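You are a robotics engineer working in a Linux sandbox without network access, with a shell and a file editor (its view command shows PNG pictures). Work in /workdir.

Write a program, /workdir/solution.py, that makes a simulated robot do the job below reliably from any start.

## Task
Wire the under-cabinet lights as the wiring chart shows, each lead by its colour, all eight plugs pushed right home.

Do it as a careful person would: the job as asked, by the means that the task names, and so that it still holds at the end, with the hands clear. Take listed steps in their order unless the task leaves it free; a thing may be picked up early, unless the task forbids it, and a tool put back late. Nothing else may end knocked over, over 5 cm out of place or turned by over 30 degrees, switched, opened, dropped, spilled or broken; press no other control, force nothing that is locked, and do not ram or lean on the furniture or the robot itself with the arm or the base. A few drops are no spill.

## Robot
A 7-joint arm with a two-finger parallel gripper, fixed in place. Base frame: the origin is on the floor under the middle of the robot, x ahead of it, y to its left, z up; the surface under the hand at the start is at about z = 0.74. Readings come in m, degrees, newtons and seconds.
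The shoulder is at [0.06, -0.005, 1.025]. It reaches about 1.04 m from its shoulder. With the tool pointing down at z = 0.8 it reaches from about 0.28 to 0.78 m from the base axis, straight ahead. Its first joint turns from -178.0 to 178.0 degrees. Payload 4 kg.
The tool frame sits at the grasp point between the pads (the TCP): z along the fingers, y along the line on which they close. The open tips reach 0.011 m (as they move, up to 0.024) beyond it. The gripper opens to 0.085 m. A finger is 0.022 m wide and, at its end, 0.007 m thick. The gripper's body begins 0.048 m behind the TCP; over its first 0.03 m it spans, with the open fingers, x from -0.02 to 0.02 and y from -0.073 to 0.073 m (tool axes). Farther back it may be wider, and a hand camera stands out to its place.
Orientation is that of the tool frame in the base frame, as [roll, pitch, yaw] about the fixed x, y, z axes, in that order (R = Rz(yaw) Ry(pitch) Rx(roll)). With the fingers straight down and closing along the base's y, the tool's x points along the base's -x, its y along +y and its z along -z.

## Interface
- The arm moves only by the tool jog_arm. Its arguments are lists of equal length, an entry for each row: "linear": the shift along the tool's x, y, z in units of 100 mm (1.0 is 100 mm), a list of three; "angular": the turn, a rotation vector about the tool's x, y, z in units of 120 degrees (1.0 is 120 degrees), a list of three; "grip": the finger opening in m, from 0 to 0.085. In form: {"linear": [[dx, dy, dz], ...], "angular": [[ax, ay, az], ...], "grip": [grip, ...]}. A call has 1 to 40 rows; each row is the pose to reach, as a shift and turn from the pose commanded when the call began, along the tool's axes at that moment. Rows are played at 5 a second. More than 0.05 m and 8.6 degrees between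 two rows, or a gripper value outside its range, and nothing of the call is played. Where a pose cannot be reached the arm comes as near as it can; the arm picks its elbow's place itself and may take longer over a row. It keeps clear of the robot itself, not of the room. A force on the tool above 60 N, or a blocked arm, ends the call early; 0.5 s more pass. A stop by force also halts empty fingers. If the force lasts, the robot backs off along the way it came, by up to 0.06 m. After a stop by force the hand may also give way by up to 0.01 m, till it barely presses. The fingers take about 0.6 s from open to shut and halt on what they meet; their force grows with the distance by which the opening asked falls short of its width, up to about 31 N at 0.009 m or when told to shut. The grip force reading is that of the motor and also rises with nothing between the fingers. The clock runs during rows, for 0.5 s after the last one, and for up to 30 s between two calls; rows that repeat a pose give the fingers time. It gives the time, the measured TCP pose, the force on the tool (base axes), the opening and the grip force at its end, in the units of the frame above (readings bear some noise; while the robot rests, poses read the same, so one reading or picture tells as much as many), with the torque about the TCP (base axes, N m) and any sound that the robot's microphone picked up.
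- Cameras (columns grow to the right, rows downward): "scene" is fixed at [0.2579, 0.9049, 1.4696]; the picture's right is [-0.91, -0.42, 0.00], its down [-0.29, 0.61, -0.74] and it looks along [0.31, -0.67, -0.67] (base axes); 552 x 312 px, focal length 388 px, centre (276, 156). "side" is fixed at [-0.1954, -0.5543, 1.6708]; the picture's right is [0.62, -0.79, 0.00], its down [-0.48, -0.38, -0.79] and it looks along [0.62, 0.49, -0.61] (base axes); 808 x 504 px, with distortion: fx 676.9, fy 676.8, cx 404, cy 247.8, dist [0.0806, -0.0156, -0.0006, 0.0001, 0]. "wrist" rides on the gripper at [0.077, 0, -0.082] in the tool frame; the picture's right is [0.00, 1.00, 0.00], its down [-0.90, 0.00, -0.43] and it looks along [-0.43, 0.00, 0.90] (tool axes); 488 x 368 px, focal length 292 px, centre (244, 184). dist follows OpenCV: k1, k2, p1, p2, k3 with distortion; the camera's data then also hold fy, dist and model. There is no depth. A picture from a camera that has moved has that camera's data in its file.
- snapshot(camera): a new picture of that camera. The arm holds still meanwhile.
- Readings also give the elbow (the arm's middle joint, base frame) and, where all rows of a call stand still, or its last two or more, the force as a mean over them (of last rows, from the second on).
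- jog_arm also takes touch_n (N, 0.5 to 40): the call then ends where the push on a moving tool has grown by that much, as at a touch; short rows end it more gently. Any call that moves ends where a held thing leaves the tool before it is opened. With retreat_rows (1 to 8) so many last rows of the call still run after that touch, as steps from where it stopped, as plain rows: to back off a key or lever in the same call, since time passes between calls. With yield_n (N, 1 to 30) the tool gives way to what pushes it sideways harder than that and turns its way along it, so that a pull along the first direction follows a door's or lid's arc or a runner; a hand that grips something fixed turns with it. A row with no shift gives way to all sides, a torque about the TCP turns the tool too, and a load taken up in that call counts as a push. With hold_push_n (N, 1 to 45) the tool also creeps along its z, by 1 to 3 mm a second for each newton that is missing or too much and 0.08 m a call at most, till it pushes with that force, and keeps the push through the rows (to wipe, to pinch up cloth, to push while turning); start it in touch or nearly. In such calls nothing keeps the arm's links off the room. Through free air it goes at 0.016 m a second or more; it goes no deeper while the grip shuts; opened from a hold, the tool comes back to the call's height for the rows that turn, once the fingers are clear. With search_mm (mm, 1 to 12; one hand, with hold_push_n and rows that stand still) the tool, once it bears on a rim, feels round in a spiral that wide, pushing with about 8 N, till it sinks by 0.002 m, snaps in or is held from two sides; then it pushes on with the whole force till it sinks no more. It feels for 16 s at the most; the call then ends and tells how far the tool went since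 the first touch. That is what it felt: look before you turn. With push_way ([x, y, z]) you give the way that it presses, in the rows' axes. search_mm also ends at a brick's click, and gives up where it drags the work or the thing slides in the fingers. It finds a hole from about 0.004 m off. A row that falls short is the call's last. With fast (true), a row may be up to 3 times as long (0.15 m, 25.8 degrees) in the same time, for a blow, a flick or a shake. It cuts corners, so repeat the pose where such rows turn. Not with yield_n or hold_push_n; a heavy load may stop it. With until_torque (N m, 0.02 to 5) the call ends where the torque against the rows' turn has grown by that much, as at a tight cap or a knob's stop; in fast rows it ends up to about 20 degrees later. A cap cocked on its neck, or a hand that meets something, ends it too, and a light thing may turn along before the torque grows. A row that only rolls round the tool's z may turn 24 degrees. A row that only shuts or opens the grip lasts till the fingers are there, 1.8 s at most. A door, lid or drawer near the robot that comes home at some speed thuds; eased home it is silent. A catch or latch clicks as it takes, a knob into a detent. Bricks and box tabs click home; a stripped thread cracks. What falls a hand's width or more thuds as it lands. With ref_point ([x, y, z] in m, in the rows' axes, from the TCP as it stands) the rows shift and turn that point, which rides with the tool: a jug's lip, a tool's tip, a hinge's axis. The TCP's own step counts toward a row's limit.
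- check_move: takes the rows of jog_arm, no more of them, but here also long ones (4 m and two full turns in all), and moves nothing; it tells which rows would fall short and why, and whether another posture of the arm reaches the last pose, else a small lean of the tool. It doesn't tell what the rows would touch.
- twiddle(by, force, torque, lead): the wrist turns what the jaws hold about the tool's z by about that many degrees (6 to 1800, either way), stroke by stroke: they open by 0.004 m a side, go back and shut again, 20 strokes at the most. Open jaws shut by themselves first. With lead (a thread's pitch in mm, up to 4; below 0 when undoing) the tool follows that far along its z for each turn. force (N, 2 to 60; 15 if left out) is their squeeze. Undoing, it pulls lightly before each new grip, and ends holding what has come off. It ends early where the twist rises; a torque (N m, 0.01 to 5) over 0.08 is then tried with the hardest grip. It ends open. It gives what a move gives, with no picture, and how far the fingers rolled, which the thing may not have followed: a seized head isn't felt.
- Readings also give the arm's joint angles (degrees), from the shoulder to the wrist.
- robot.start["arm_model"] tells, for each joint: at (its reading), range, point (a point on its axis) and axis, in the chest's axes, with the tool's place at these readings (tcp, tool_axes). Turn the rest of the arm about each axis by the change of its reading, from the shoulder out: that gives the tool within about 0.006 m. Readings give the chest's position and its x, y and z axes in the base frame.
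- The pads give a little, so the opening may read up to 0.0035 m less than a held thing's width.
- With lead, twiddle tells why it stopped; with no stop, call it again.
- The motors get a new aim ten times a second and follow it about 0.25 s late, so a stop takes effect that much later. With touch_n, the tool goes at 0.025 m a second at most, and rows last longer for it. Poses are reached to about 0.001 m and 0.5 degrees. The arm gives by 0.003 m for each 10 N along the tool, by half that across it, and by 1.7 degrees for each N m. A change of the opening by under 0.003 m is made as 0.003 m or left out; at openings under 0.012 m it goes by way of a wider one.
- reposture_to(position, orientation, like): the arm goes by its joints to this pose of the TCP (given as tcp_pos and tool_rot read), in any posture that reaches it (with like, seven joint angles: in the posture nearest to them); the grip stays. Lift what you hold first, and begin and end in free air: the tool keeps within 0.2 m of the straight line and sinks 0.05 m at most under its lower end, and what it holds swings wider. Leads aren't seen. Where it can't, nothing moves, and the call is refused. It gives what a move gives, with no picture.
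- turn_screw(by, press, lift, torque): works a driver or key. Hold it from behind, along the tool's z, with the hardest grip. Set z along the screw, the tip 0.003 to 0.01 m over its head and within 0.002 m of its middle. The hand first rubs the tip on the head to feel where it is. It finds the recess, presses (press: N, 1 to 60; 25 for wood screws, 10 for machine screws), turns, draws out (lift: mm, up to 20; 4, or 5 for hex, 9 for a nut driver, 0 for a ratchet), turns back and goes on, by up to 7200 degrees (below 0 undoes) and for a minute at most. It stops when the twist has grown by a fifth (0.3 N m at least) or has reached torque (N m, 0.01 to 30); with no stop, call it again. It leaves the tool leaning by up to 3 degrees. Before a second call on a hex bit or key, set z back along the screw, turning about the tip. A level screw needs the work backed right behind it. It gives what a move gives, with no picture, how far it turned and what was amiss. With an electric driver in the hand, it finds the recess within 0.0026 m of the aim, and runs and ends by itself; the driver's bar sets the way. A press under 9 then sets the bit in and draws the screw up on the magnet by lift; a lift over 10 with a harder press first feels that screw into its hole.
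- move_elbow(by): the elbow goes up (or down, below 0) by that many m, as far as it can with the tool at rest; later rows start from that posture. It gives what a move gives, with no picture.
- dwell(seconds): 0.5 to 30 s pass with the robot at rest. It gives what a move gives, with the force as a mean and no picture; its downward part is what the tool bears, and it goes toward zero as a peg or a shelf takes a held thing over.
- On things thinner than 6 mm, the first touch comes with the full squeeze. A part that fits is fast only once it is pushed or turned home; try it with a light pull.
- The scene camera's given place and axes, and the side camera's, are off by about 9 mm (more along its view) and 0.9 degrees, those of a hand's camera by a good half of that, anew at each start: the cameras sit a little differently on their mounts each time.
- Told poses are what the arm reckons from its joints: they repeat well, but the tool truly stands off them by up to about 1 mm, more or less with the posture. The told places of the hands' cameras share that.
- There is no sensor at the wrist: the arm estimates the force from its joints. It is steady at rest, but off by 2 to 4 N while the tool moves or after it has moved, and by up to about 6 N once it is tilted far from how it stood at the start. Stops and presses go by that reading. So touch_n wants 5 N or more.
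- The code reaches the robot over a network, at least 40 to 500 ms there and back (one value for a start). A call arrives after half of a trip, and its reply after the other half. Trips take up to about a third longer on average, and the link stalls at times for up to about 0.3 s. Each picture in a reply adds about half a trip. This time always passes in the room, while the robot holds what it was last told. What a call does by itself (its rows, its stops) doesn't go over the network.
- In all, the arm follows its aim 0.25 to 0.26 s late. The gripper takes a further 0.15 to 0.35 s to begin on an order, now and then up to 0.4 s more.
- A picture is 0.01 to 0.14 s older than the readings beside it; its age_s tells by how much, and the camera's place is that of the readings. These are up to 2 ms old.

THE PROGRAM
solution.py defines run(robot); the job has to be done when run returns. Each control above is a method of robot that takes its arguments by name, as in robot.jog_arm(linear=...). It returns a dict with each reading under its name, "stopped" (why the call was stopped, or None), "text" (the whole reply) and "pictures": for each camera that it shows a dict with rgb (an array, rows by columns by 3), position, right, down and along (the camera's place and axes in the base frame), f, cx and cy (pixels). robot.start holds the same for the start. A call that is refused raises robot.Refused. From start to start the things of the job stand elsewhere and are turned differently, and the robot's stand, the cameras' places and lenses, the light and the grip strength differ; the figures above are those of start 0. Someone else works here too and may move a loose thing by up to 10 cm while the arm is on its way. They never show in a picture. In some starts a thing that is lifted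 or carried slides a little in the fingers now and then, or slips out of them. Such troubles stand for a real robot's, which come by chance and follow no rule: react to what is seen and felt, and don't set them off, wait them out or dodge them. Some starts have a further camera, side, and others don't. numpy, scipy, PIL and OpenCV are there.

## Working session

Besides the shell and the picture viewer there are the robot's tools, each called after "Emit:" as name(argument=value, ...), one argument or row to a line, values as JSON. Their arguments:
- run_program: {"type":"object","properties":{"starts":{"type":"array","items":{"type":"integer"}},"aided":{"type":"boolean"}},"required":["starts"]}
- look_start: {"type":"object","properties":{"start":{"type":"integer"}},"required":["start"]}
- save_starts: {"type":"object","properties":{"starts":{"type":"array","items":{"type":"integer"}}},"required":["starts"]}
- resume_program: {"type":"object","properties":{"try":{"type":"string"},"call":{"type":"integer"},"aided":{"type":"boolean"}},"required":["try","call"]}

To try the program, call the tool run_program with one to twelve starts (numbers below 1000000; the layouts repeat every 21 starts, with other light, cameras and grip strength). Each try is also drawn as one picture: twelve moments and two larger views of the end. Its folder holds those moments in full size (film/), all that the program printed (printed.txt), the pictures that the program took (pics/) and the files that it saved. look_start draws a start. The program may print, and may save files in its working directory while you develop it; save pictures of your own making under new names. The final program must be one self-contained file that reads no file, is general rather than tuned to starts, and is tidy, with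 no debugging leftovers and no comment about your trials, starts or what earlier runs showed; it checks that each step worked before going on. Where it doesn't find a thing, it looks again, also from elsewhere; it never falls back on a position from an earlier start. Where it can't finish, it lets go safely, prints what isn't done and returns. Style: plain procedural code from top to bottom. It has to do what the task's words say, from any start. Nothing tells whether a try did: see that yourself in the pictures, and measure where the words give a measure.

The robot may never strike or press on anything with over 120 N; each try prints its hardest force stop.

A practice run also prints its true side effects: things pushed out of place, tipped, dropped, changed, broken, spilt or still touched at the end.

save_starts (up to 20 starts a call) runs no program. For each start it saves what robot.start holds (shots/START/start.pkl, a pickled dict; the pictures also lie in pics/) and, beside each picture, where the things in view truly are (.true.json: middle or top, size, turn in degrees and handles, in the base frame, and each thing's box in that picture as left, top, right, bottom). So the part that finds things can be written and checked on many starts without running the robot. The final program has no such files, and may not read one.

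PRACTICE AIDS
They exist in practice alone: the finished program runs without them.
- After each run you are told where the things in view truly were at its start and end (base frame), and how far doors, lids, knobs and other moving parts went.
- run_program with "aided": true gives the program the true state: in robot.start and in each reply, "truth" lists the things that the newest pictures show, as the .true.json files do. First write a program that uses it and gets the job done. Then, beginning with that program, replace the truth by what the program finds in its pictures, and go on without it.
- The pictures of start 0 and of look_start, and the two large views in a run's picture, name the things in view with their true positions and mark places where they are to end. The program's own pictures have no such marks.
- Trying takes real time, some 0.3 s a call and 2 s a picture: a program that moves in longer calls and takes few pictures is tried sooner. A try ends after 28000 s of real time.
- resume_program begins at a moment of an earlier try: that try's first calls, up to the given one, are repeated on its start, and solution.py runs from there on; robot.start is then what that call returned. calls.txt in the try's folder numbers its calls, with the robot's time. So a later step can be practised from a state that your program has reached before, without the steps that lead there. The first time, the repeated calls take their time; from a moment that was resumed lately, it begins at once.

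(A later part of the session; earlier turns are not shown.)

```bash
cd /workdir; ls; wc -l src/*; cat src/a_head.py src/b_arm.py
```

```text
build.sh
exp
pics
runs
shots
solution.py
src
start0
tools
v
   42 src/a_head.py
  136 src/b_arm.py
  203 src/c_camera.py
  206 src/d_leads.py
  148 src/e_plan.py
  121 src/f_hands.py
   20 src/g_run.py
   50 src/z_dev.py
  926 total
"""Plugs the four leads of the under-cabinet lights into the rail, as the wiring chart shows."""
from functools import cache
from itertools import permutations, product
from types import SimpleNamespace

import cv2
import numpy as np
from scipy import ndimage, sparse
from scipy.optimize import least_squares
from scipy.sparse.csgraph import dijkstra
from scipy.spatial.transform import Rotation

X, Y, Z = np.eye(3)

# The wiring chart, and the sockets as they follow each other along the rail, measured from its middle (m).
WIRING = {"black": ("OUT", "IN"), "red": ("A", "RANGE"), "blue": ("B", "SINK"), "white": ("C", "COFFEE")}
SOCKETS = {"SINK": 0.355, "OUT": 0.225, "IN": 0.078, "A": 0.026, "B": -0.026, "C": -0.078,
           "RANGE": -0.225, "COFFEE": -0.355}

# Sizes of the parts (m). Depths count from the sockets' face, heights from the floor.
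TABLE, BOARD_TOP, SOCKET_Z, BOX_TOP = 0.740, 0.756, 0.7755, 0.806
BOARD_FRONT, BOX_BACK, SCREW_DEPTH, BOARD_BACK = -0.007, 0.045, 0.0545, 0.062
BOARD_HALF, BOXES_HALF, SCREWS = 0.42, 0.405, (0.40, 0.13, -0.13, -0.40)
CHART_DEPTH, CHART_HEIGHT = 0.193, 0.265
PLUG_RADIUS, PLUG_HALF = 0.0075, 0.015
LEAD_LENGTH = {"black": 0.385, "red": 0.505, "blue": 0.585, "white": 0.523}

# Colours, on a scale on which the wooden top's green is 1.
WOOD = np.array([1.23, 1.0, 0.70])
CORD_SHADES = {"black": (0.33, 0.30, 0.27), "red": (1.1, 0.42, 0.36), "blue": (0.45, 0.58, 0.98), "white": (1.4, 1.37, 1.3)}

# The arm and the hand (m).
SHOULDER = np.array([0.06, 0.0, 1.025])
WRIST_TO_TCP, WRIST_NEAR, WRIST_FAR = 0.3095, 0.262, 0.718
CAMERA, CAMERA_PITCH = np.array([0.077, 0.0, -0.082]), np.radians(25)
TIP, PAD_HALF, BITE, OPEN = 0.0237, 0.011, 0.008, 0.085
DOWN = np.diag([1.0, -1.0, -1.0])

# Heights at which a plug lies and is carried over the rail, and from which the hand comes down on it (m).
LYING, CARRIED, HOVER = TABLE + PLUG_RADIUS, 0.86, 0.08
MAP_STEP = 0.002


# ---------------------------------------------------------------- the arm

def pose_of(reading):
    return np.array(reading["tcp_pos"], float), Rotation.from_euler("xyz", reading["tool_rot"], degrees=True).as_matrix()


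def turn(rotation_vector):
    return cv2.Rodrigues(np.asarray(rotation_vector, float))[0]


def heading(angle):
    return np.array([np.cos(angle), np.sin(angle), 0.0])


def frame_of(angle, tilt, roll):
    """A plug's axes: x along its pin, which points along the angle and dips by the tilt."""
    return turn(angle * Z) @ turn(tilt * Y) @ turn(roll * X)


def angle_of(vector):
    return np.arctan2(vector[1], vector[0])


def wrapped(angle):
    return (angle + np.pi) % (2 * np.pi) - np.pi


def wrist_of(place, axes):
    """Where the wrist stands, seen from the shoulder."""
    return place - WRIST_TO_TCP * axes[:, 2] - SHOULDER


def tilt_and_yaw(axes, near):
    """Splits tool axes into a tilt from the vertical and a yaw, counted in the turn nearest to the given one."""
    hinge = np.array([axes[1, 2], -axes[0, 2], 0.0])
    size = np.linalg.norm(hinge)
    tilt = hinge / max(size, 1e-9) * np.arctan2(size, -axes[2, 2])
    return tilt, near + wrapped(angle_of(turn(-tilt) @ axes[:, 0]) - near)


def reachable(place, axes):
    """Whether the elbow can bring the wrist there and the last joint stays clear of its stops."""
    wrist = wrist_of(place, axes)
    if not WRIST_NEAR < np.linalg.norm(wrist) < WRIST_FAR:
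        return False
    return abs(tilt_and_yaw(axes, angle_of(wrist))[1] - angle_of(wrist)) < np.radians(162)


def way_to(job, place, axes, step):
    """Poses along the straight line to a pose, turning the way round that the last joint allows."""
    wound = angle_of(wrist_of(job.place, job.axes)) + np.radians(job.reading["joint angles"][6])
    start = np.r_[(job.place, *tilt_and_yaw(job.axes, wound))]
    end = np.r_[place, start[3:]] if axes is None else np.r_[(place, *tilt_and_yaw(axes, angle_of(wrist_of(place, axes))))]
    change = end - start
    count = int(np.ceil(max(1, np.linalg.norm(change[:3]) / step, np.linalg.norm(change[3:]) / np.radians(7.5))))
    states = [start + change * k / count for k in range(1, count + 1)]
    return [(state[:3], turn(state[3:6]) @ turn(state[6] * Z) @ DOWN) for state in states]


def move(job, place, axes=None, grip=None, step=0.04, **stops):
    """Takes the tool straight to a pose; False if it was stopped or fell short."""
    job.grip = job.grip if grip is None else grip
    poses = way_to(job, place, axes, step)
    for first in range(0, len(poses), 40):
        rows = poses[first:first + 40]
        linear = [(job.axes.T @ (p - job.place) / 0.1).tolist() for p, _ in rows]
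        angular = [(Rotation.from_matrix(job.axes.T @ a).as_rotvec(degrees=True) / 120).tolist() for _, a in rows]
        job.reading = job.robot.jog_arm(linear=linear, angular=angular, grip=[float(job.grip)] * len(rows), **stops)
        job.place, job.axes = pose_of(job.reading)
        if job.reading["stopped"] or "out of reach" in job.reading["text"]:
            return False
    return True


def set_grip(job, opening):
    job.grip = opening
    job.reading = job.robot.jog_arm(linear=[[0.0] * 3] * 2, angular=[[0.0] * 3] * 2, grip=[float(opening)] * 2)
    job.place, job.axes = pose_of(job.reading)


def rise(job, height):
    """Lifts the fingertips straight up to a height, if they are below it."""
    missing = height - (job.place + TIP * job.axes[:, 2])[2]
    if missing > 0.002:
        move(job, job.place + missing * Z, step=0.03)


def finger_outline(opening, side):
    """Points on the edges of one finger and its links, in the tool frame."""
    ups = np.arange(0, 0.09, 0.008)
    halves = np.interp(ups, (0.02, 0.047), (PAD_HALF, 0.02))
    outsides = np.interp(ups, (0.012, 0.03, 0.047, 0.088), (opening / 2 + 0.0075, opening / 2 + 0.014, opening / 2 + 0.032, 0.07))
    tip = np.interp(opening, (0.03, OPEN), (TIP, 0.012))
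    return np.array([(x, side * y, tip - up) for up, half, outside in zip(ups, halves, outsides)
                     for x in (-half, half) for y in (opening / 2, outside)])


def block(low, high):
    return np.array(list(product(*zip(low, high))))


@cache
def hand_outline(opening):
    """Points on the fingers, the camera and the wrist, in the tool frame."""
    wrist = [0.05 * heading(angle) - back * Z for angle in np.radians(np.arange(0, 360, 45)) for back in (0.1, 0.17, 0.24)]
    camera = block(CAMERA - (0.015, 0.045, 0.025), CAMERA + (0.018, 0.045, 0.008))
    return np.vstack([finger_outline(opening, -1), finger_outline(opening, 1), camera, wrist])


def ground(job, points):
    """The height of the rail or the chart under points, with a margin all round; 0 over the bare table."""
    depth, across = points[..., 0] - job.face, abs(points[..., 1] - job.middle)
    height = (BOARD_TOP + 0.002) * ((depth > BOARD_FRONT - 0.002) & (depth < BOARD_BACK + 0.002) & (across < BOARD_HALF + 0.002))
    height = np.where((depth > -0.002) & (depth < BOX_BACK + 0.002) & (across < BOXES_HALF + 0.002), BOX_TOP, height)
    if job.chart:
        local = (points - job.chart.foot) @ job.chart.axes
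        slope = CHART_HEIGHT * (1 - (abs(local[..., 0] - CHART_DEPTH / 2) - 0.003) / (CHART_DEPTH / 2))
        height = np.where((slope > 0) & (abs(local[..., 1]) < job.chart.half + 0.008), TABLE + slope, height)
    return height


def has_room(job, place, axes, opening):
    points = place + hand_outline(opening) @ axes.T
    return bool(np.all(points[:, 2] > ground(job, points)))


def travel(job, place, axes, grip):
    """Takes the empty hand to a pose, over the rail and round the chart."""
    rise(job, BOX_TOP + 0.02)
    if job.chart and not all(has_room(job, *pose, grip) for pose in way_to(job, place, axes, 0.02)):
        before = np.array([job.chart.foot[0] - 0.14, np.inf, np.inf])
        move(job, np.minimum(job.place, before))
        move(job, np.minimum(place, before), axes, grip)
    return move(job, place, axes, grip)
```

```bash
cd /workdir; cat src/c_camera.py src/d_leads.py
```

```text
# ---------------------------------------------------------------- pictures

def project(view, mount, points):
    """The pixels of points, with the error of the camera's mount (a shift and a turn) put right."""
    local = (points - view.place - view.axes @ mount[:3]) @ (view.axes @ turn(mount[3:]))
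    return local[..., :2] / np.maximum(local[..., 2:], 0.02) * view.f + view.centre


def make_view(picture, reading):
    """A picture with its colours scaled so that the wooden top has the same colour in any light."""
    left, _, right = np.linalg.svd(np.array([picture[key] for key in ("right", "down", "along")], float).T)
    rgb = np.asarray(picture["rgb"], np.float32) + 2
    red, green, blue = np.moveaxis(cv2.GaussianBlur(rgb, (0, 0), 1.5), -1, 0)
    wood = (red > 1.02 * green) & (red < 1.6 * green) & (blue < 0.82 * green) & (green > 45)
    gains = WOOD / (np.median(rgb[wood], axis=0) if wood.any() else 150)
    place, axes = pose_of(reading)
    return SimpleNamespace(place=np.array(picture["position"], float), axes=left @ right, f=picture["f"],
                           centre=np.array([picture["cx"], picture["cy"]]) - 0.5, rgb=rgb * gains.astype(np.float32),
                           fingers=[place + finger_outline(reading["opening"], side) @ axes.T for side in (-1, 1)])


def look(job):
    return make_view(job.robot.snapshot(camera="wrist")["pictures"]["wrist"], job.reading)


def view_pose(target, distance, yaw):
    """A pose from which the camera looks down on a point as steeply as the arm's reach allows, or None."""
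    outward = heading(angle_of(target - SHOULDER))
    for lean, turned in product(np.radians((0, 8, -8, 16, -16, 24, 32, 40, 48)), (0, 0.3, 0.6)):
        tilt = turn(lean * np.cross(outward, Z))
        axes = tilt @ turn((yaw + turned * wrapped(angle_of(outward) - yaw)) * Z) @ turn(-CAMERA_PITCH * Y) @ DOWN
        place = target + distance * tilt @ Z - axes @ CAMERA
        if reachable(place, axes):
            return place, axes
    return None


def look_at(job, targets, distance, yaw=0.0):
    """Views of points on the table, taken in turn with the fingers wide open."""
    views = []
    for pose in (view_pose(target, distance, yaw) for target in targets):
        if pose:
            travel(job, *pose, OPEN)
            views.append(look(job))
    return views


def outline(view, mount, solids, margin):
    """The pixels that convex solids cover in a view."""
    covered = np.zeros(view.rgb.shape[:2], np.uint8)
    for solid in solids:
        cv2.fillConvexPoly(covered, cv2.convexHull(project(view, mount, solid).round().astype(np.int32)), 1)
    return cv2.dilate(covered, np.ones((2 * margin + 1,) * 2, np.uint8))


def sample(view, mount, points, solids=()):
    """The colours that a view shows at a grid of points, and where neither fingers nor solids hide them."""
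    hidden = outline(view, mount, view.fingers, 8 if mount.any() else 16) | outline(view, mount, solids, 1)
    pixels = project(view, mount, points).astype(np.float32)
    return (cv2.remap(view.rgb, pixels, None, cv2.INTER_LINEAR),
            cv2.remap(np.pad(1 - hidden[2:-2, 2:-2], 2), pixels, None, cv2.INTER_NEAREST) > 0)


def plane(origin, first, second, counts, step):
    """A grid of points, whose rows follow the first axis and whose columns the second."""
    return origin + step * (np.arange(counts[0])[:, None, None] * first + np.arange(counts[1])[None, :, None] * second)


def mosaic(views, mount, points, solids=()):
    """The map of a level grid of points, each from the view that looks down on it most steeply."""
    colours, steepest = np.zeros(points.shape, np.float32), np.zeros(points.shape[:2])
    for view in views:
        rgb, seen = sample(view, mount, points, solids)
        ray = view.place - points
        steepness = seen * ray[..., 2] / np.linalg.norm(ray, axis=-1)
        better = steepness > steepest
        colours[better], steepest[better] = rgb[better], steepness[better]
    return colours, steepest > 0


def is_wood(colours):
    red, green, blue = np.moveaxis(colours, -1, 0)
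    return (red > 1.08 * green) & (red < 1.55 * green) & (blue < 0.85 * green) & (green > 0.4)


# ---------------------------------------------------------------- the rail

def find_board(views):
    """Rough x of the sockets' face and y of the middle, from the rail's dark board; None if it isn't in view."""
    points = plane(np.array([0.25, -0.8, BOARD_TOP]), X, Y, (300, 900), MAP_STEP)
    colours, seen = mosaic(views, np.zeros(6), points)
    colours = cv2.GaussianBlur(colours, (0, 0), 0.7)
    wood = (seen & is_wood(colours)).astype(np.float32)
    dark = (seen & (colours[..., 1] > 1.03 * colours[..., 0]) & (colours[..., 1] < 0.5)).astype(np.float32)
    length = int(2 * BOARD_HALF / MAP_STEP)
    inside, ledge = np.zeros((2, 36, length + 40), np.float32)
    inside[:28, 20:-20] = ledge[22:28, 20:-20] = 1
    fit = cv2.matchTemplate(wood, 1 - 2 * inside, cv2.TM_CCORR) + 2 * cv2.matchTemplate(dark, ledge, cv2.TM_CCORR)
    _, _, _, (column, row) = cv2.minMaxLoc(fit)
    if dark[row + 22:row + 28, column + 20:column + 20 + length].mean() < 0.4:
        return None
    back, middle, _ = points[row + 28, column + 20 + length // 2]
    return back - BOARD_BACK, middle


def find_mark(view, mount, guess, kind, spread):
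    """The pixel of a socket's hole, a ringed hole or a screw's head near a guessed point, or None."""
    step, half = 0.0004, 13
    count = int(spread / step)
    first = X if kind == "screw" else Z
    corner = guess - (count + half) * step * (first + Y)
    rgb, seen = sample(view, mount, plane(corner, first, Y, (2 * (count + half) + 1,) * 2, step))
    if seen.mean() < 0.9:
        return None
    radius = step * np.hypot(*np.mgrid[-half:half + 1, -half:half + 1])
    pattern = {"hole": radius > 0.0035, "ring": abs(radius - 0.0037) < 0.0005, "screw": radius < 0.0035}[kind]
    match = cv2.matchTemplate(rgb.mean(-1), cv2.GaussianBlur(pattern.astype(np.float32), (0, 0), 1.3), cv2.TM_CCOEFF_NORMED)
    _, best, _, (column, row) = cv2.minMaxLoc(match)
    if best < (0.55 if kind == "ring" else 0.75):
        return None
    return project(view, mount, guess + step * ((row - count) * first + (column - count) * Y))


def measure_rail(views, face, middle):
    """Fits the sockets' places and the error of the camera's mount to the holes and screws in the views.

    Returns the mount, the sockets' places and how many views agree on each."""
    kinds = ["ring" if name == "OUT" else "hole" for name in SOCKETS] + ["screw"] * len(SCREWS)
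    heights = np.array([SOCKET_Z] * len(SOCKETS) + [BOARD_TOP] * len(SCREWS))
    depths = np.array([0.0] * len(SOCKETS) + [SCREW_DEPTH] * len(SCREWS))
    nominal = np.array([*SOCKETS.values(), *SCREWS])

    def marks(fit):
        return np.c_[fit[6] + depths + fit[8] * nominal, fit[7] + nominal + fit[9:], heights]

    def misses(fit):
        points = marks(fit)
        return np.array([project(views[v], fit[:6], points[m]) - pixel for v, m, pixel in sightings]).reshape(-1, 2)

    def residual(fit):
        return np.r_[misses(fit).ravel(), fit[:3] / 0.01, fit[3:6] / 0.015, fit[8] / 0.01, fit[9:] / 0.001]

    fit = np.r_[np.zeros(6), face, middle, 0.0, np.zeros(len(kinds))]
    for spread in (0.017, 0.007, 0.004):
        sightings = []
        for (v, view), (m, point) in product(enumerate(views), enumerate(marks(fit))):
            ray = (view.place - point) / np.linalg.norm(view.place - point)
            facing = ray[2] > 0.7 if kinds[m] == "screw" else ray[0] < -0.35 and abs(ray[1]) < 0.55
            pixel = find_mark(view, fit[:6], point, kinds[m], spread) if facing else None
            if pixel is not None:
                sightings.append((v, m, pixel))
        for loss in ("soft_l1", "cauchy"):
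            fit = least_squares(residual, fit, loss=loss, x_scale=0.001).x
    agreeing = [m for (_, m, _), miss in zip(sightings, misses(fit)) if np.linalg.norm(miss) < 2.5]
    return fit[:6], dict(zip(SOCKETS, marks(fit))), np.bincount(agreeing, minlength=len(kinds))[:len(SOCKETS)]


def face_view(job, place):
    """A view of the sockets' face, with the camera at a place before it and turned round as far as the wrist allows."""
    for yaw in np.radians((180, 170, -170, 160, -160, 150, -150)):
        axes = turn(yaw * Z) @ turn(np.radians(20) * Y) @ DOWN
        if reachable(place - axes @ CAMERA, axes):
            move(job, place - axes @ CAMERA, axes)
            return [look(job)]
    return []


def learn_rail(job):
    """Finds the rail and its sockets and trues up the camera on them; False if they aren't all seen."""
    views = []
    for x in (0.52, 0.62, 0.42):
        views += look_at(job, [np.array([x, y, TABLE]) for y in (-0.12, 0.2, 0.52)], 0.36)
        board = find_board(views)
        if board:
            break
    else:
        return False
    face, middle = board
    for shift in (0.0, 0.05, -0.05):
        for y in (0.28, 0.07, -0.07, -0.28):
            views += face_view(job, np.array([face - 0.115, middle + y + shift, 0.94]))
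        views += look_at(job, [np.array([face + 0.025 + shift, middle + y, BOARD_TOP]) for y in (0.13, -0.13)], 0.2)
        job.mount, job.sockets, sightings = measure_rail(views, face, middle)
        if sightings.min() >= 1 and sightings.sum() >= 10:
            job.face, job.middle, _ = np.mean(list(job.sockets.values()), axis=0)
            return True
    return False


def solids(job):
    """What hides the table from the camera: the rail in short lengths, the plugs in it and the chart."""
    found = []
    for front, back, half, top in ((BOARD_FRONT, BOARD_BACK, BOARD_HALF, BOARD_TOP), (0.0, BOX_BACK, BOXES_HALF, BOX_TOP)):
        cuts = job.middle + np.linspace(-half, half, 7)
        found += [block((job.face + front, right, TABLE), (job.face + back, left, top)) for right, left in zip(cuts, cuts[1:])]
    found += [job.sockets[name] + block((-0.036, -0.011, -0.011), (0.0, 0.011, 0.011)) for name in job.home]
    if job.chart:
        section = ((-0.002, 0.0), (CHART_DEPTH, 0.0), (CHART_DEPTH / 2, CHART_HEIGHT))
        found.append(np.array([job.chart.foot + job.chart.axes @ (x, side * (job.chart.half + 0.004), z)
                               for x, z in section for side in (-1, 1)]))
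    return found


# ---------------------------------------------------------------- the leads

def ramp(values, low, high):
    return np.clip((values - low) / (high - low), 0, 1)


def plug_scores(colours, seen):
    """How much every point of a map looks like a plug of each colour (0 to 1)."""
    red, green, blue = np.moveaxis(np.log(np.maximum(colours, 0.02)), -1, 0)
    reddish, bluish = ramp(red - green, 0.42, 0.68), ramp(blue - red, 0.2, 0.55)
    scores = {"red": reddish, "blue": bluish,
              "black": ramp(-green, 0.4, 0.7) * ramp(blue - red, -0.6, -0.4) * (1 - reddish) * (1 - bluish),
              "white": ramp(blue - red, -0.42, -0.2) * (1 - bluish) * ramp(green, -0.2, 0.05)}
    return {colour: (score * seen).astype(np.float32) for colour, score in scores.items()}


def cord_scores(colours, seen):
    """The same for thin cords, whose hue runs into the wood's: by the nearest of the leads' and the wood's shades."""
    shades = [CORD_SHADES[colour] for colour in WIRING] + [light * WOOD for light in (0.52, 0.7, 0.95, 1.2)]
    distances = np.array([((np.sqrt(colours) - np.sqrt(shade, dtype=np.float32)) ** 2).sum(-1) for shade in shades])
    weights = np.exp((distances.min(0) - distances) / 0.02)
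    return dict(zip(WIRING, seen * weights / weights.sum(0)))


def plug_pattern(angle, step):
    """Weights that match a plug whose pin points along the angle; the body's full match is 1."""
    half = int(0.036 / step)
    x, y = step * np.mgrid[-half:half + 1, -half:half + 1]
    along, across = x * np.cos(angle) + y * np.sin(angle), abs(y * np.cos(angle) - x * np.sin(angle))

    def patch(rear, front, inner, outer):
        inside = (np.clip(np.minimum(along - rear, front - along) / step + 0.5, 0, 1)
                  * np.clip(np.minimum(across - inner, outer - across) / step + 0.5, 0, 1))
        return inside / inside.sum()

    pattern = (patch(-0.014, 0.014, -1, 0.008) + 0.15 * patch(-0.026, -0.014, -1, 0.004) + 0.1 * patch(-0.035, -0.026, -1, 0.003)
               - 0.6 * patch(-0.014, 0.014, 0.008, 0.014) - 0.25 * patch(0.014, 0.022, 0.0035, 0.009)
               - 0.15 * patch(-0.022, -0.014, 0.0055, 0.009) - 0.2 * patch(0.025, 0.034, -1, 0.004))
    return pattern.astype(np.float32)


def best_plugs(score, points, step, angles, count):
    """The best matches of a plug in a colour's map, as plugs with a place and the angle of the pin."""
    best, best_angle, plugs = np.zeros_like(score), np.zeros_like(score), []
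    for angle in angles:
        fit = cv2.filter2D(score, -1, plug_pattern(angle, step), borderType=cv2.BORDER_CONSTANT)
        best_angle[fit > best] = angle
        best = np.maximum(best, fit)
    while len(plugs) < count and best.max() > 0.68:
        cell = np.unravel_index(best.argmax(), best.shape)
        plugs.append(SimpleNamespace(place=points[cell].copy(), angle=float(best_angle[cell]), tilt=0.0))
        away = points - points[cell]
        best[(np.linalg.norm(away, axis=-1) < 0.03) & (abs(away @ heading(best_angle[cell] + np.pi / 2)) < 0.012)] = 0
    return plugs


def silhouette(view, mount, pixels, pose, blur):
    """How far pixels are covered by a plug at a pose (x, y, z, angle, tilt, roll): its rounded body and the cord's sleeve."""
    frame = frame_of(*pose[3:])
    rear, front = project(view, mount, pose[:3] + np.outer((-0.01, 0.01), frame[:, 0]))
    ways = angle_of(front - rear) + np.radians(np.arange(0, 360, 10))
    normals = np.array([np.cos(ways), np.sin(ways)])
    scale = view.f / ((pose[:3] - view.place) @ view.axes[:, 2])
    outside = np.inf
    for centres, radii in ((block((-0.012, -0.0045, -0.0045), (0.012, 0.0045, 0.0045)), np.full(8, 0.003)),
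                           (np.outer((-0.015, -0.025), X), np.array([0.0047, 0.0028]))):
        extent = (project(view, mount, pose[:3] + centres @ frame.T) @ normals + scale * radii[:, None]).max(0)
        outside = np.minimum(outside, (pixels @ normals - extent).max(-1))
    return ramp(-outside, -blur, blur)


def measure_plug(job, views, plug):
    """The plug's place, angle and tilt in space, fitted to two close views; None if they don't show it near the expected place."""
    step, count = 0.0007, 85
    points = plane(plug.place - count * step * (X + Y), X, Y, (2 * count + 1,) * 2, step)
    shown, matrix, sums = [], np.zeros((3, 3)), np.zeros(3)
    for view in views:
        colours, seen = sample(view, job.mount, points, solids(job))
        score = plug_scores(colours, seen)[plug.colour]
        found = best_plugs(score, points, step, plug.angle + np.radians(np.arange(-42, 43, 6)), 1)
        if not found:
            return None
        near = seen & (np.linalg.norm(points - found[0].place, axis=-1) < 0.03)
        near &= abs((points - found[0].place) @ heading(found[0].angle + np.pi / 2)) < 0.016
        shown.append((view, project(view, job.mount, points[near]), score[near]))
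        ray = found[0].place - view.place - view.axes @ job.mount[:3]
        across = np.eye(3) - np.outer(ray, ray) / (ray @ ray)
        matrix, sums = matrix + across, sums + across @ found[0].place

    def residual(pose, blur):
        return np.concatenate([silhouette(view, job.mount, pixels, pose, blur) - score for view, pixels, score in shown])

    pose = np.r_[np.linalg.solve(matrix, sums), found[0].angle, 0.0, 0.2]
    for blur in (4.0, 1.5):
        pose = least_squares(residual, pose, args=(blur,), x_scale=(0.001,) * 3 + (0.05,) * 3, ftol=1e-4, max_nfev=25).x
    if not TABLE + 0.003 < pose[2] < TABLE + 0.04 or abs(pose[4]) > np.radians(60):
        return None
    return SimpleNamespace(colour=plug.colour, place=pose[:3], angle=pose[3], tilt=pose[4])


def find_chart(colours, seen, points):
    """The middle, axes and half width of the chart's front foot, or None if it isn't in view."""
    paper = seen & (colours[..., 2] > 0.82 * colours[..., 0]) & (colours[..., 1] > 0.6)
    paper = ndimage.binary_opening(ndimage.binary_closing(paper, np.ones((2, 2))), np.ones((4, 20)))
    labels, count = ndimage.label(paper)
    for label in np.argsort(-np.bincount(labels.ravel())[1:])[:min(count, 3)] + 1:
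        columns = np.flatnonzero((labels == label).any(0))
        edge = points[(labels == label)[:, columns].argmax(0), columns]
        third = len(edge) // 3
        if third < 25:
            continue
        slope = np.median((edge[third:, 0] - edge[:-third, 0]) / (edge[third:, 1] - edge[:-third, 1]))
        offset = np.median(edge[:, 0] - slope * edge[:, 1])
        ys = edge[abs(edge[:, 0] - slope * edge[:, 1] - offset) < 0.005, 1]
        if len(ys) > 70 and np.ptp(ys) < 0.5:
            middle = (ys.min() + ys.max()) / 2
            return SimpleNamespace(foot=np.array([offset + slope * middle, middle, TABLE]),
                                   axes=turn(-np.arctan(slope) * Z), half=np.ptp(ys) / 2)
    return None


def cell_of(table, place):
    cell = np.round((place - table.points[0, 0])[..., :2] / MAP_STEP).astype(int)
    return tuple(np.moveaxis(np.clip(cell, 0, np.array(table.points.shape[:2]) - 1), -1, 0))


def trace_cord(table, colour, start, end):
    """The cells of the cheapest way between two places on the map, which runs over the lead's own colour."""
    covered = np.maximum(np.max(list(table.cords.values()), axis=0), ~table.seen)
    cost = 1 + (1 - table.cords[colour]) * (4 + 12 * (1 - covered))
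    index = np.arange(cost.size).reshape(cost.shape)
    pairs = ((index[:-1], index[1:], 1), (index[:, :-1], index[:, 1:], 1),
             (index[:-1, :-1], index[1:, 1:], 1.4), (index[:-1, 1:], index[1:, :-1], 1.4))
    first, second = (np.concatenate([pair[k].ravel() for pair in pairs]) for k in (0, 1))
    length = np.concatenate([np.full(pair[0].size, pair[2]) for pair in pairs])
    graph = sparse.csr_matrix((length * (cost.flat[first] + cost.flat[second]), (first, second)), shape=(cost.size,) * 2)
    way, goal = [index[cell_of(table, start)]], index[cell_of(table, end)]
    _, previous = dijkstra(graph, directed=False, indices=goal, return_predecessors=True)
    while way[-1] != goal:
        way.append(previous[way[-1]])
    return np.unravel_index(way, cost.shape)


def free_sockets(job, colour):
    return [name for name in WIRING[colour] if name not in job.home]


def map_table(job, views):
    """What lies on the table: each colour's map, and the loose plugs of each lead."""
    points = plane(np.array([job.face - 0.3, job.middle - 0.7, LYING]), X, Y, (390, 700), MAP_STEP)
    behind = points[int((0.3 + BOARD_BACK + 0.05) / MAP_STEP):] - PLUG_RADIUS * Z
    job.chart = find_chart(*mosaic(views, job.mount, behind), behind) or job.chart
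    colours, seen = mosaic(views, job.mount, points, solids(job))
    wood = (seen & is_wood(colours)) | (ground(job, points) > 0) | ndimage.binary_dilation(ground(job, points) > 0, iterations=8) & ~seen
    seen &= cv2.morphologyEx(wood.astype(np.uint8), cv2.MORPH_CLOSE, np.ones((23, 23), np.uint8)) > 0
    scores = plug_scores(colours, seen)
    table = SimpleNamespace(points=points, seen=seen, plugs={}, cords=cord_scores(colours, seen))
    for colour in WIRING:
        wanted = len(free_sockets(job, colour))
        table.plugs[colour] = best_plugs(scores[colour], points, MAP_STEP, np.radians(np.arange(0, 360, 12)), wanted) if wanted else []
    return table


def anchor_of(job, colour):
    """Where the cord leaves the lead's plug that is home, or None if neither is."""
    return next((job.sockets[name] - 0.042 * X for name in WIRING[colour] if name in job.home), None)


def trace_leads(job, table):
    """Notes for each loose plug its cord's way, and how far along it other cords lie on top."""
    ways = {}
    for colour, plugs in table.plugs.items():
        ends = [plug.place for plug in plugs] + [anchor_of(job, colour)]
        if len(ends) > 1 and ends[1] is not None:
            ways[colour] = trace_cord(table, colour, ends[0], ends[1])
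    for colour, plugs in table.plugs.items():
        way, under = np.zeros((0, 3)), np.zeros(0, bool)
        if colour in ways:
            way = table.points[ways[colour]]
            under = np.zeros(len(way), bool)
            for other in set(ways) - {colour}:
                near = np.linalg.norm(way[:, None] - table.points[ways[other]], axis=-1).min(1) < 0.004
                for plug in table.plugs[other]:
                    near |= np.linalg.norm(way - plug.place, axis=-1) < 0.017
                under |= near & (table.cords[other][ways[colour]] > 0.35)
        for plug, order in zip(plugs, (1, -1)):
            plug.colour, plug.cord = colour, way[::order]
            plug.crossings = np.flatnonzero(np.diff(under[::order].astype(int), prepend=0) > 0) / max(len(way), 1)


def survey(job):
    """Maps the table behind the rail; while plugs are missing, also before the rail and farther out."""
    views = []
    rounds = (((0.15, 0.34), (0.15, 0.0), (0.15, -0.34)),
              ((-0.05, -0.36), (-0.05, -0.12), (-0.05, 0.12), (-0.05, 0.36)),
              ((0.26, 0.5), (0.12, 0.17), (0.12, -0.17), (0.26, -0.5)))
    for spots in rounds:
        targets = [np.array([job.face + x, job.middle + y, TABLE]) for x, y in spots]
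        views += look_at(job, sorted(targets, key=lambda target: target[1], reverse=job.place[1] > job.middle), 0.36)
        table = map_table(job, views)
        if all(len(table.plugs[colour]) == len(free_sockets(job, colour)) for colour in WIRING):
            break
    trace_leads(job, table)
    return table
```

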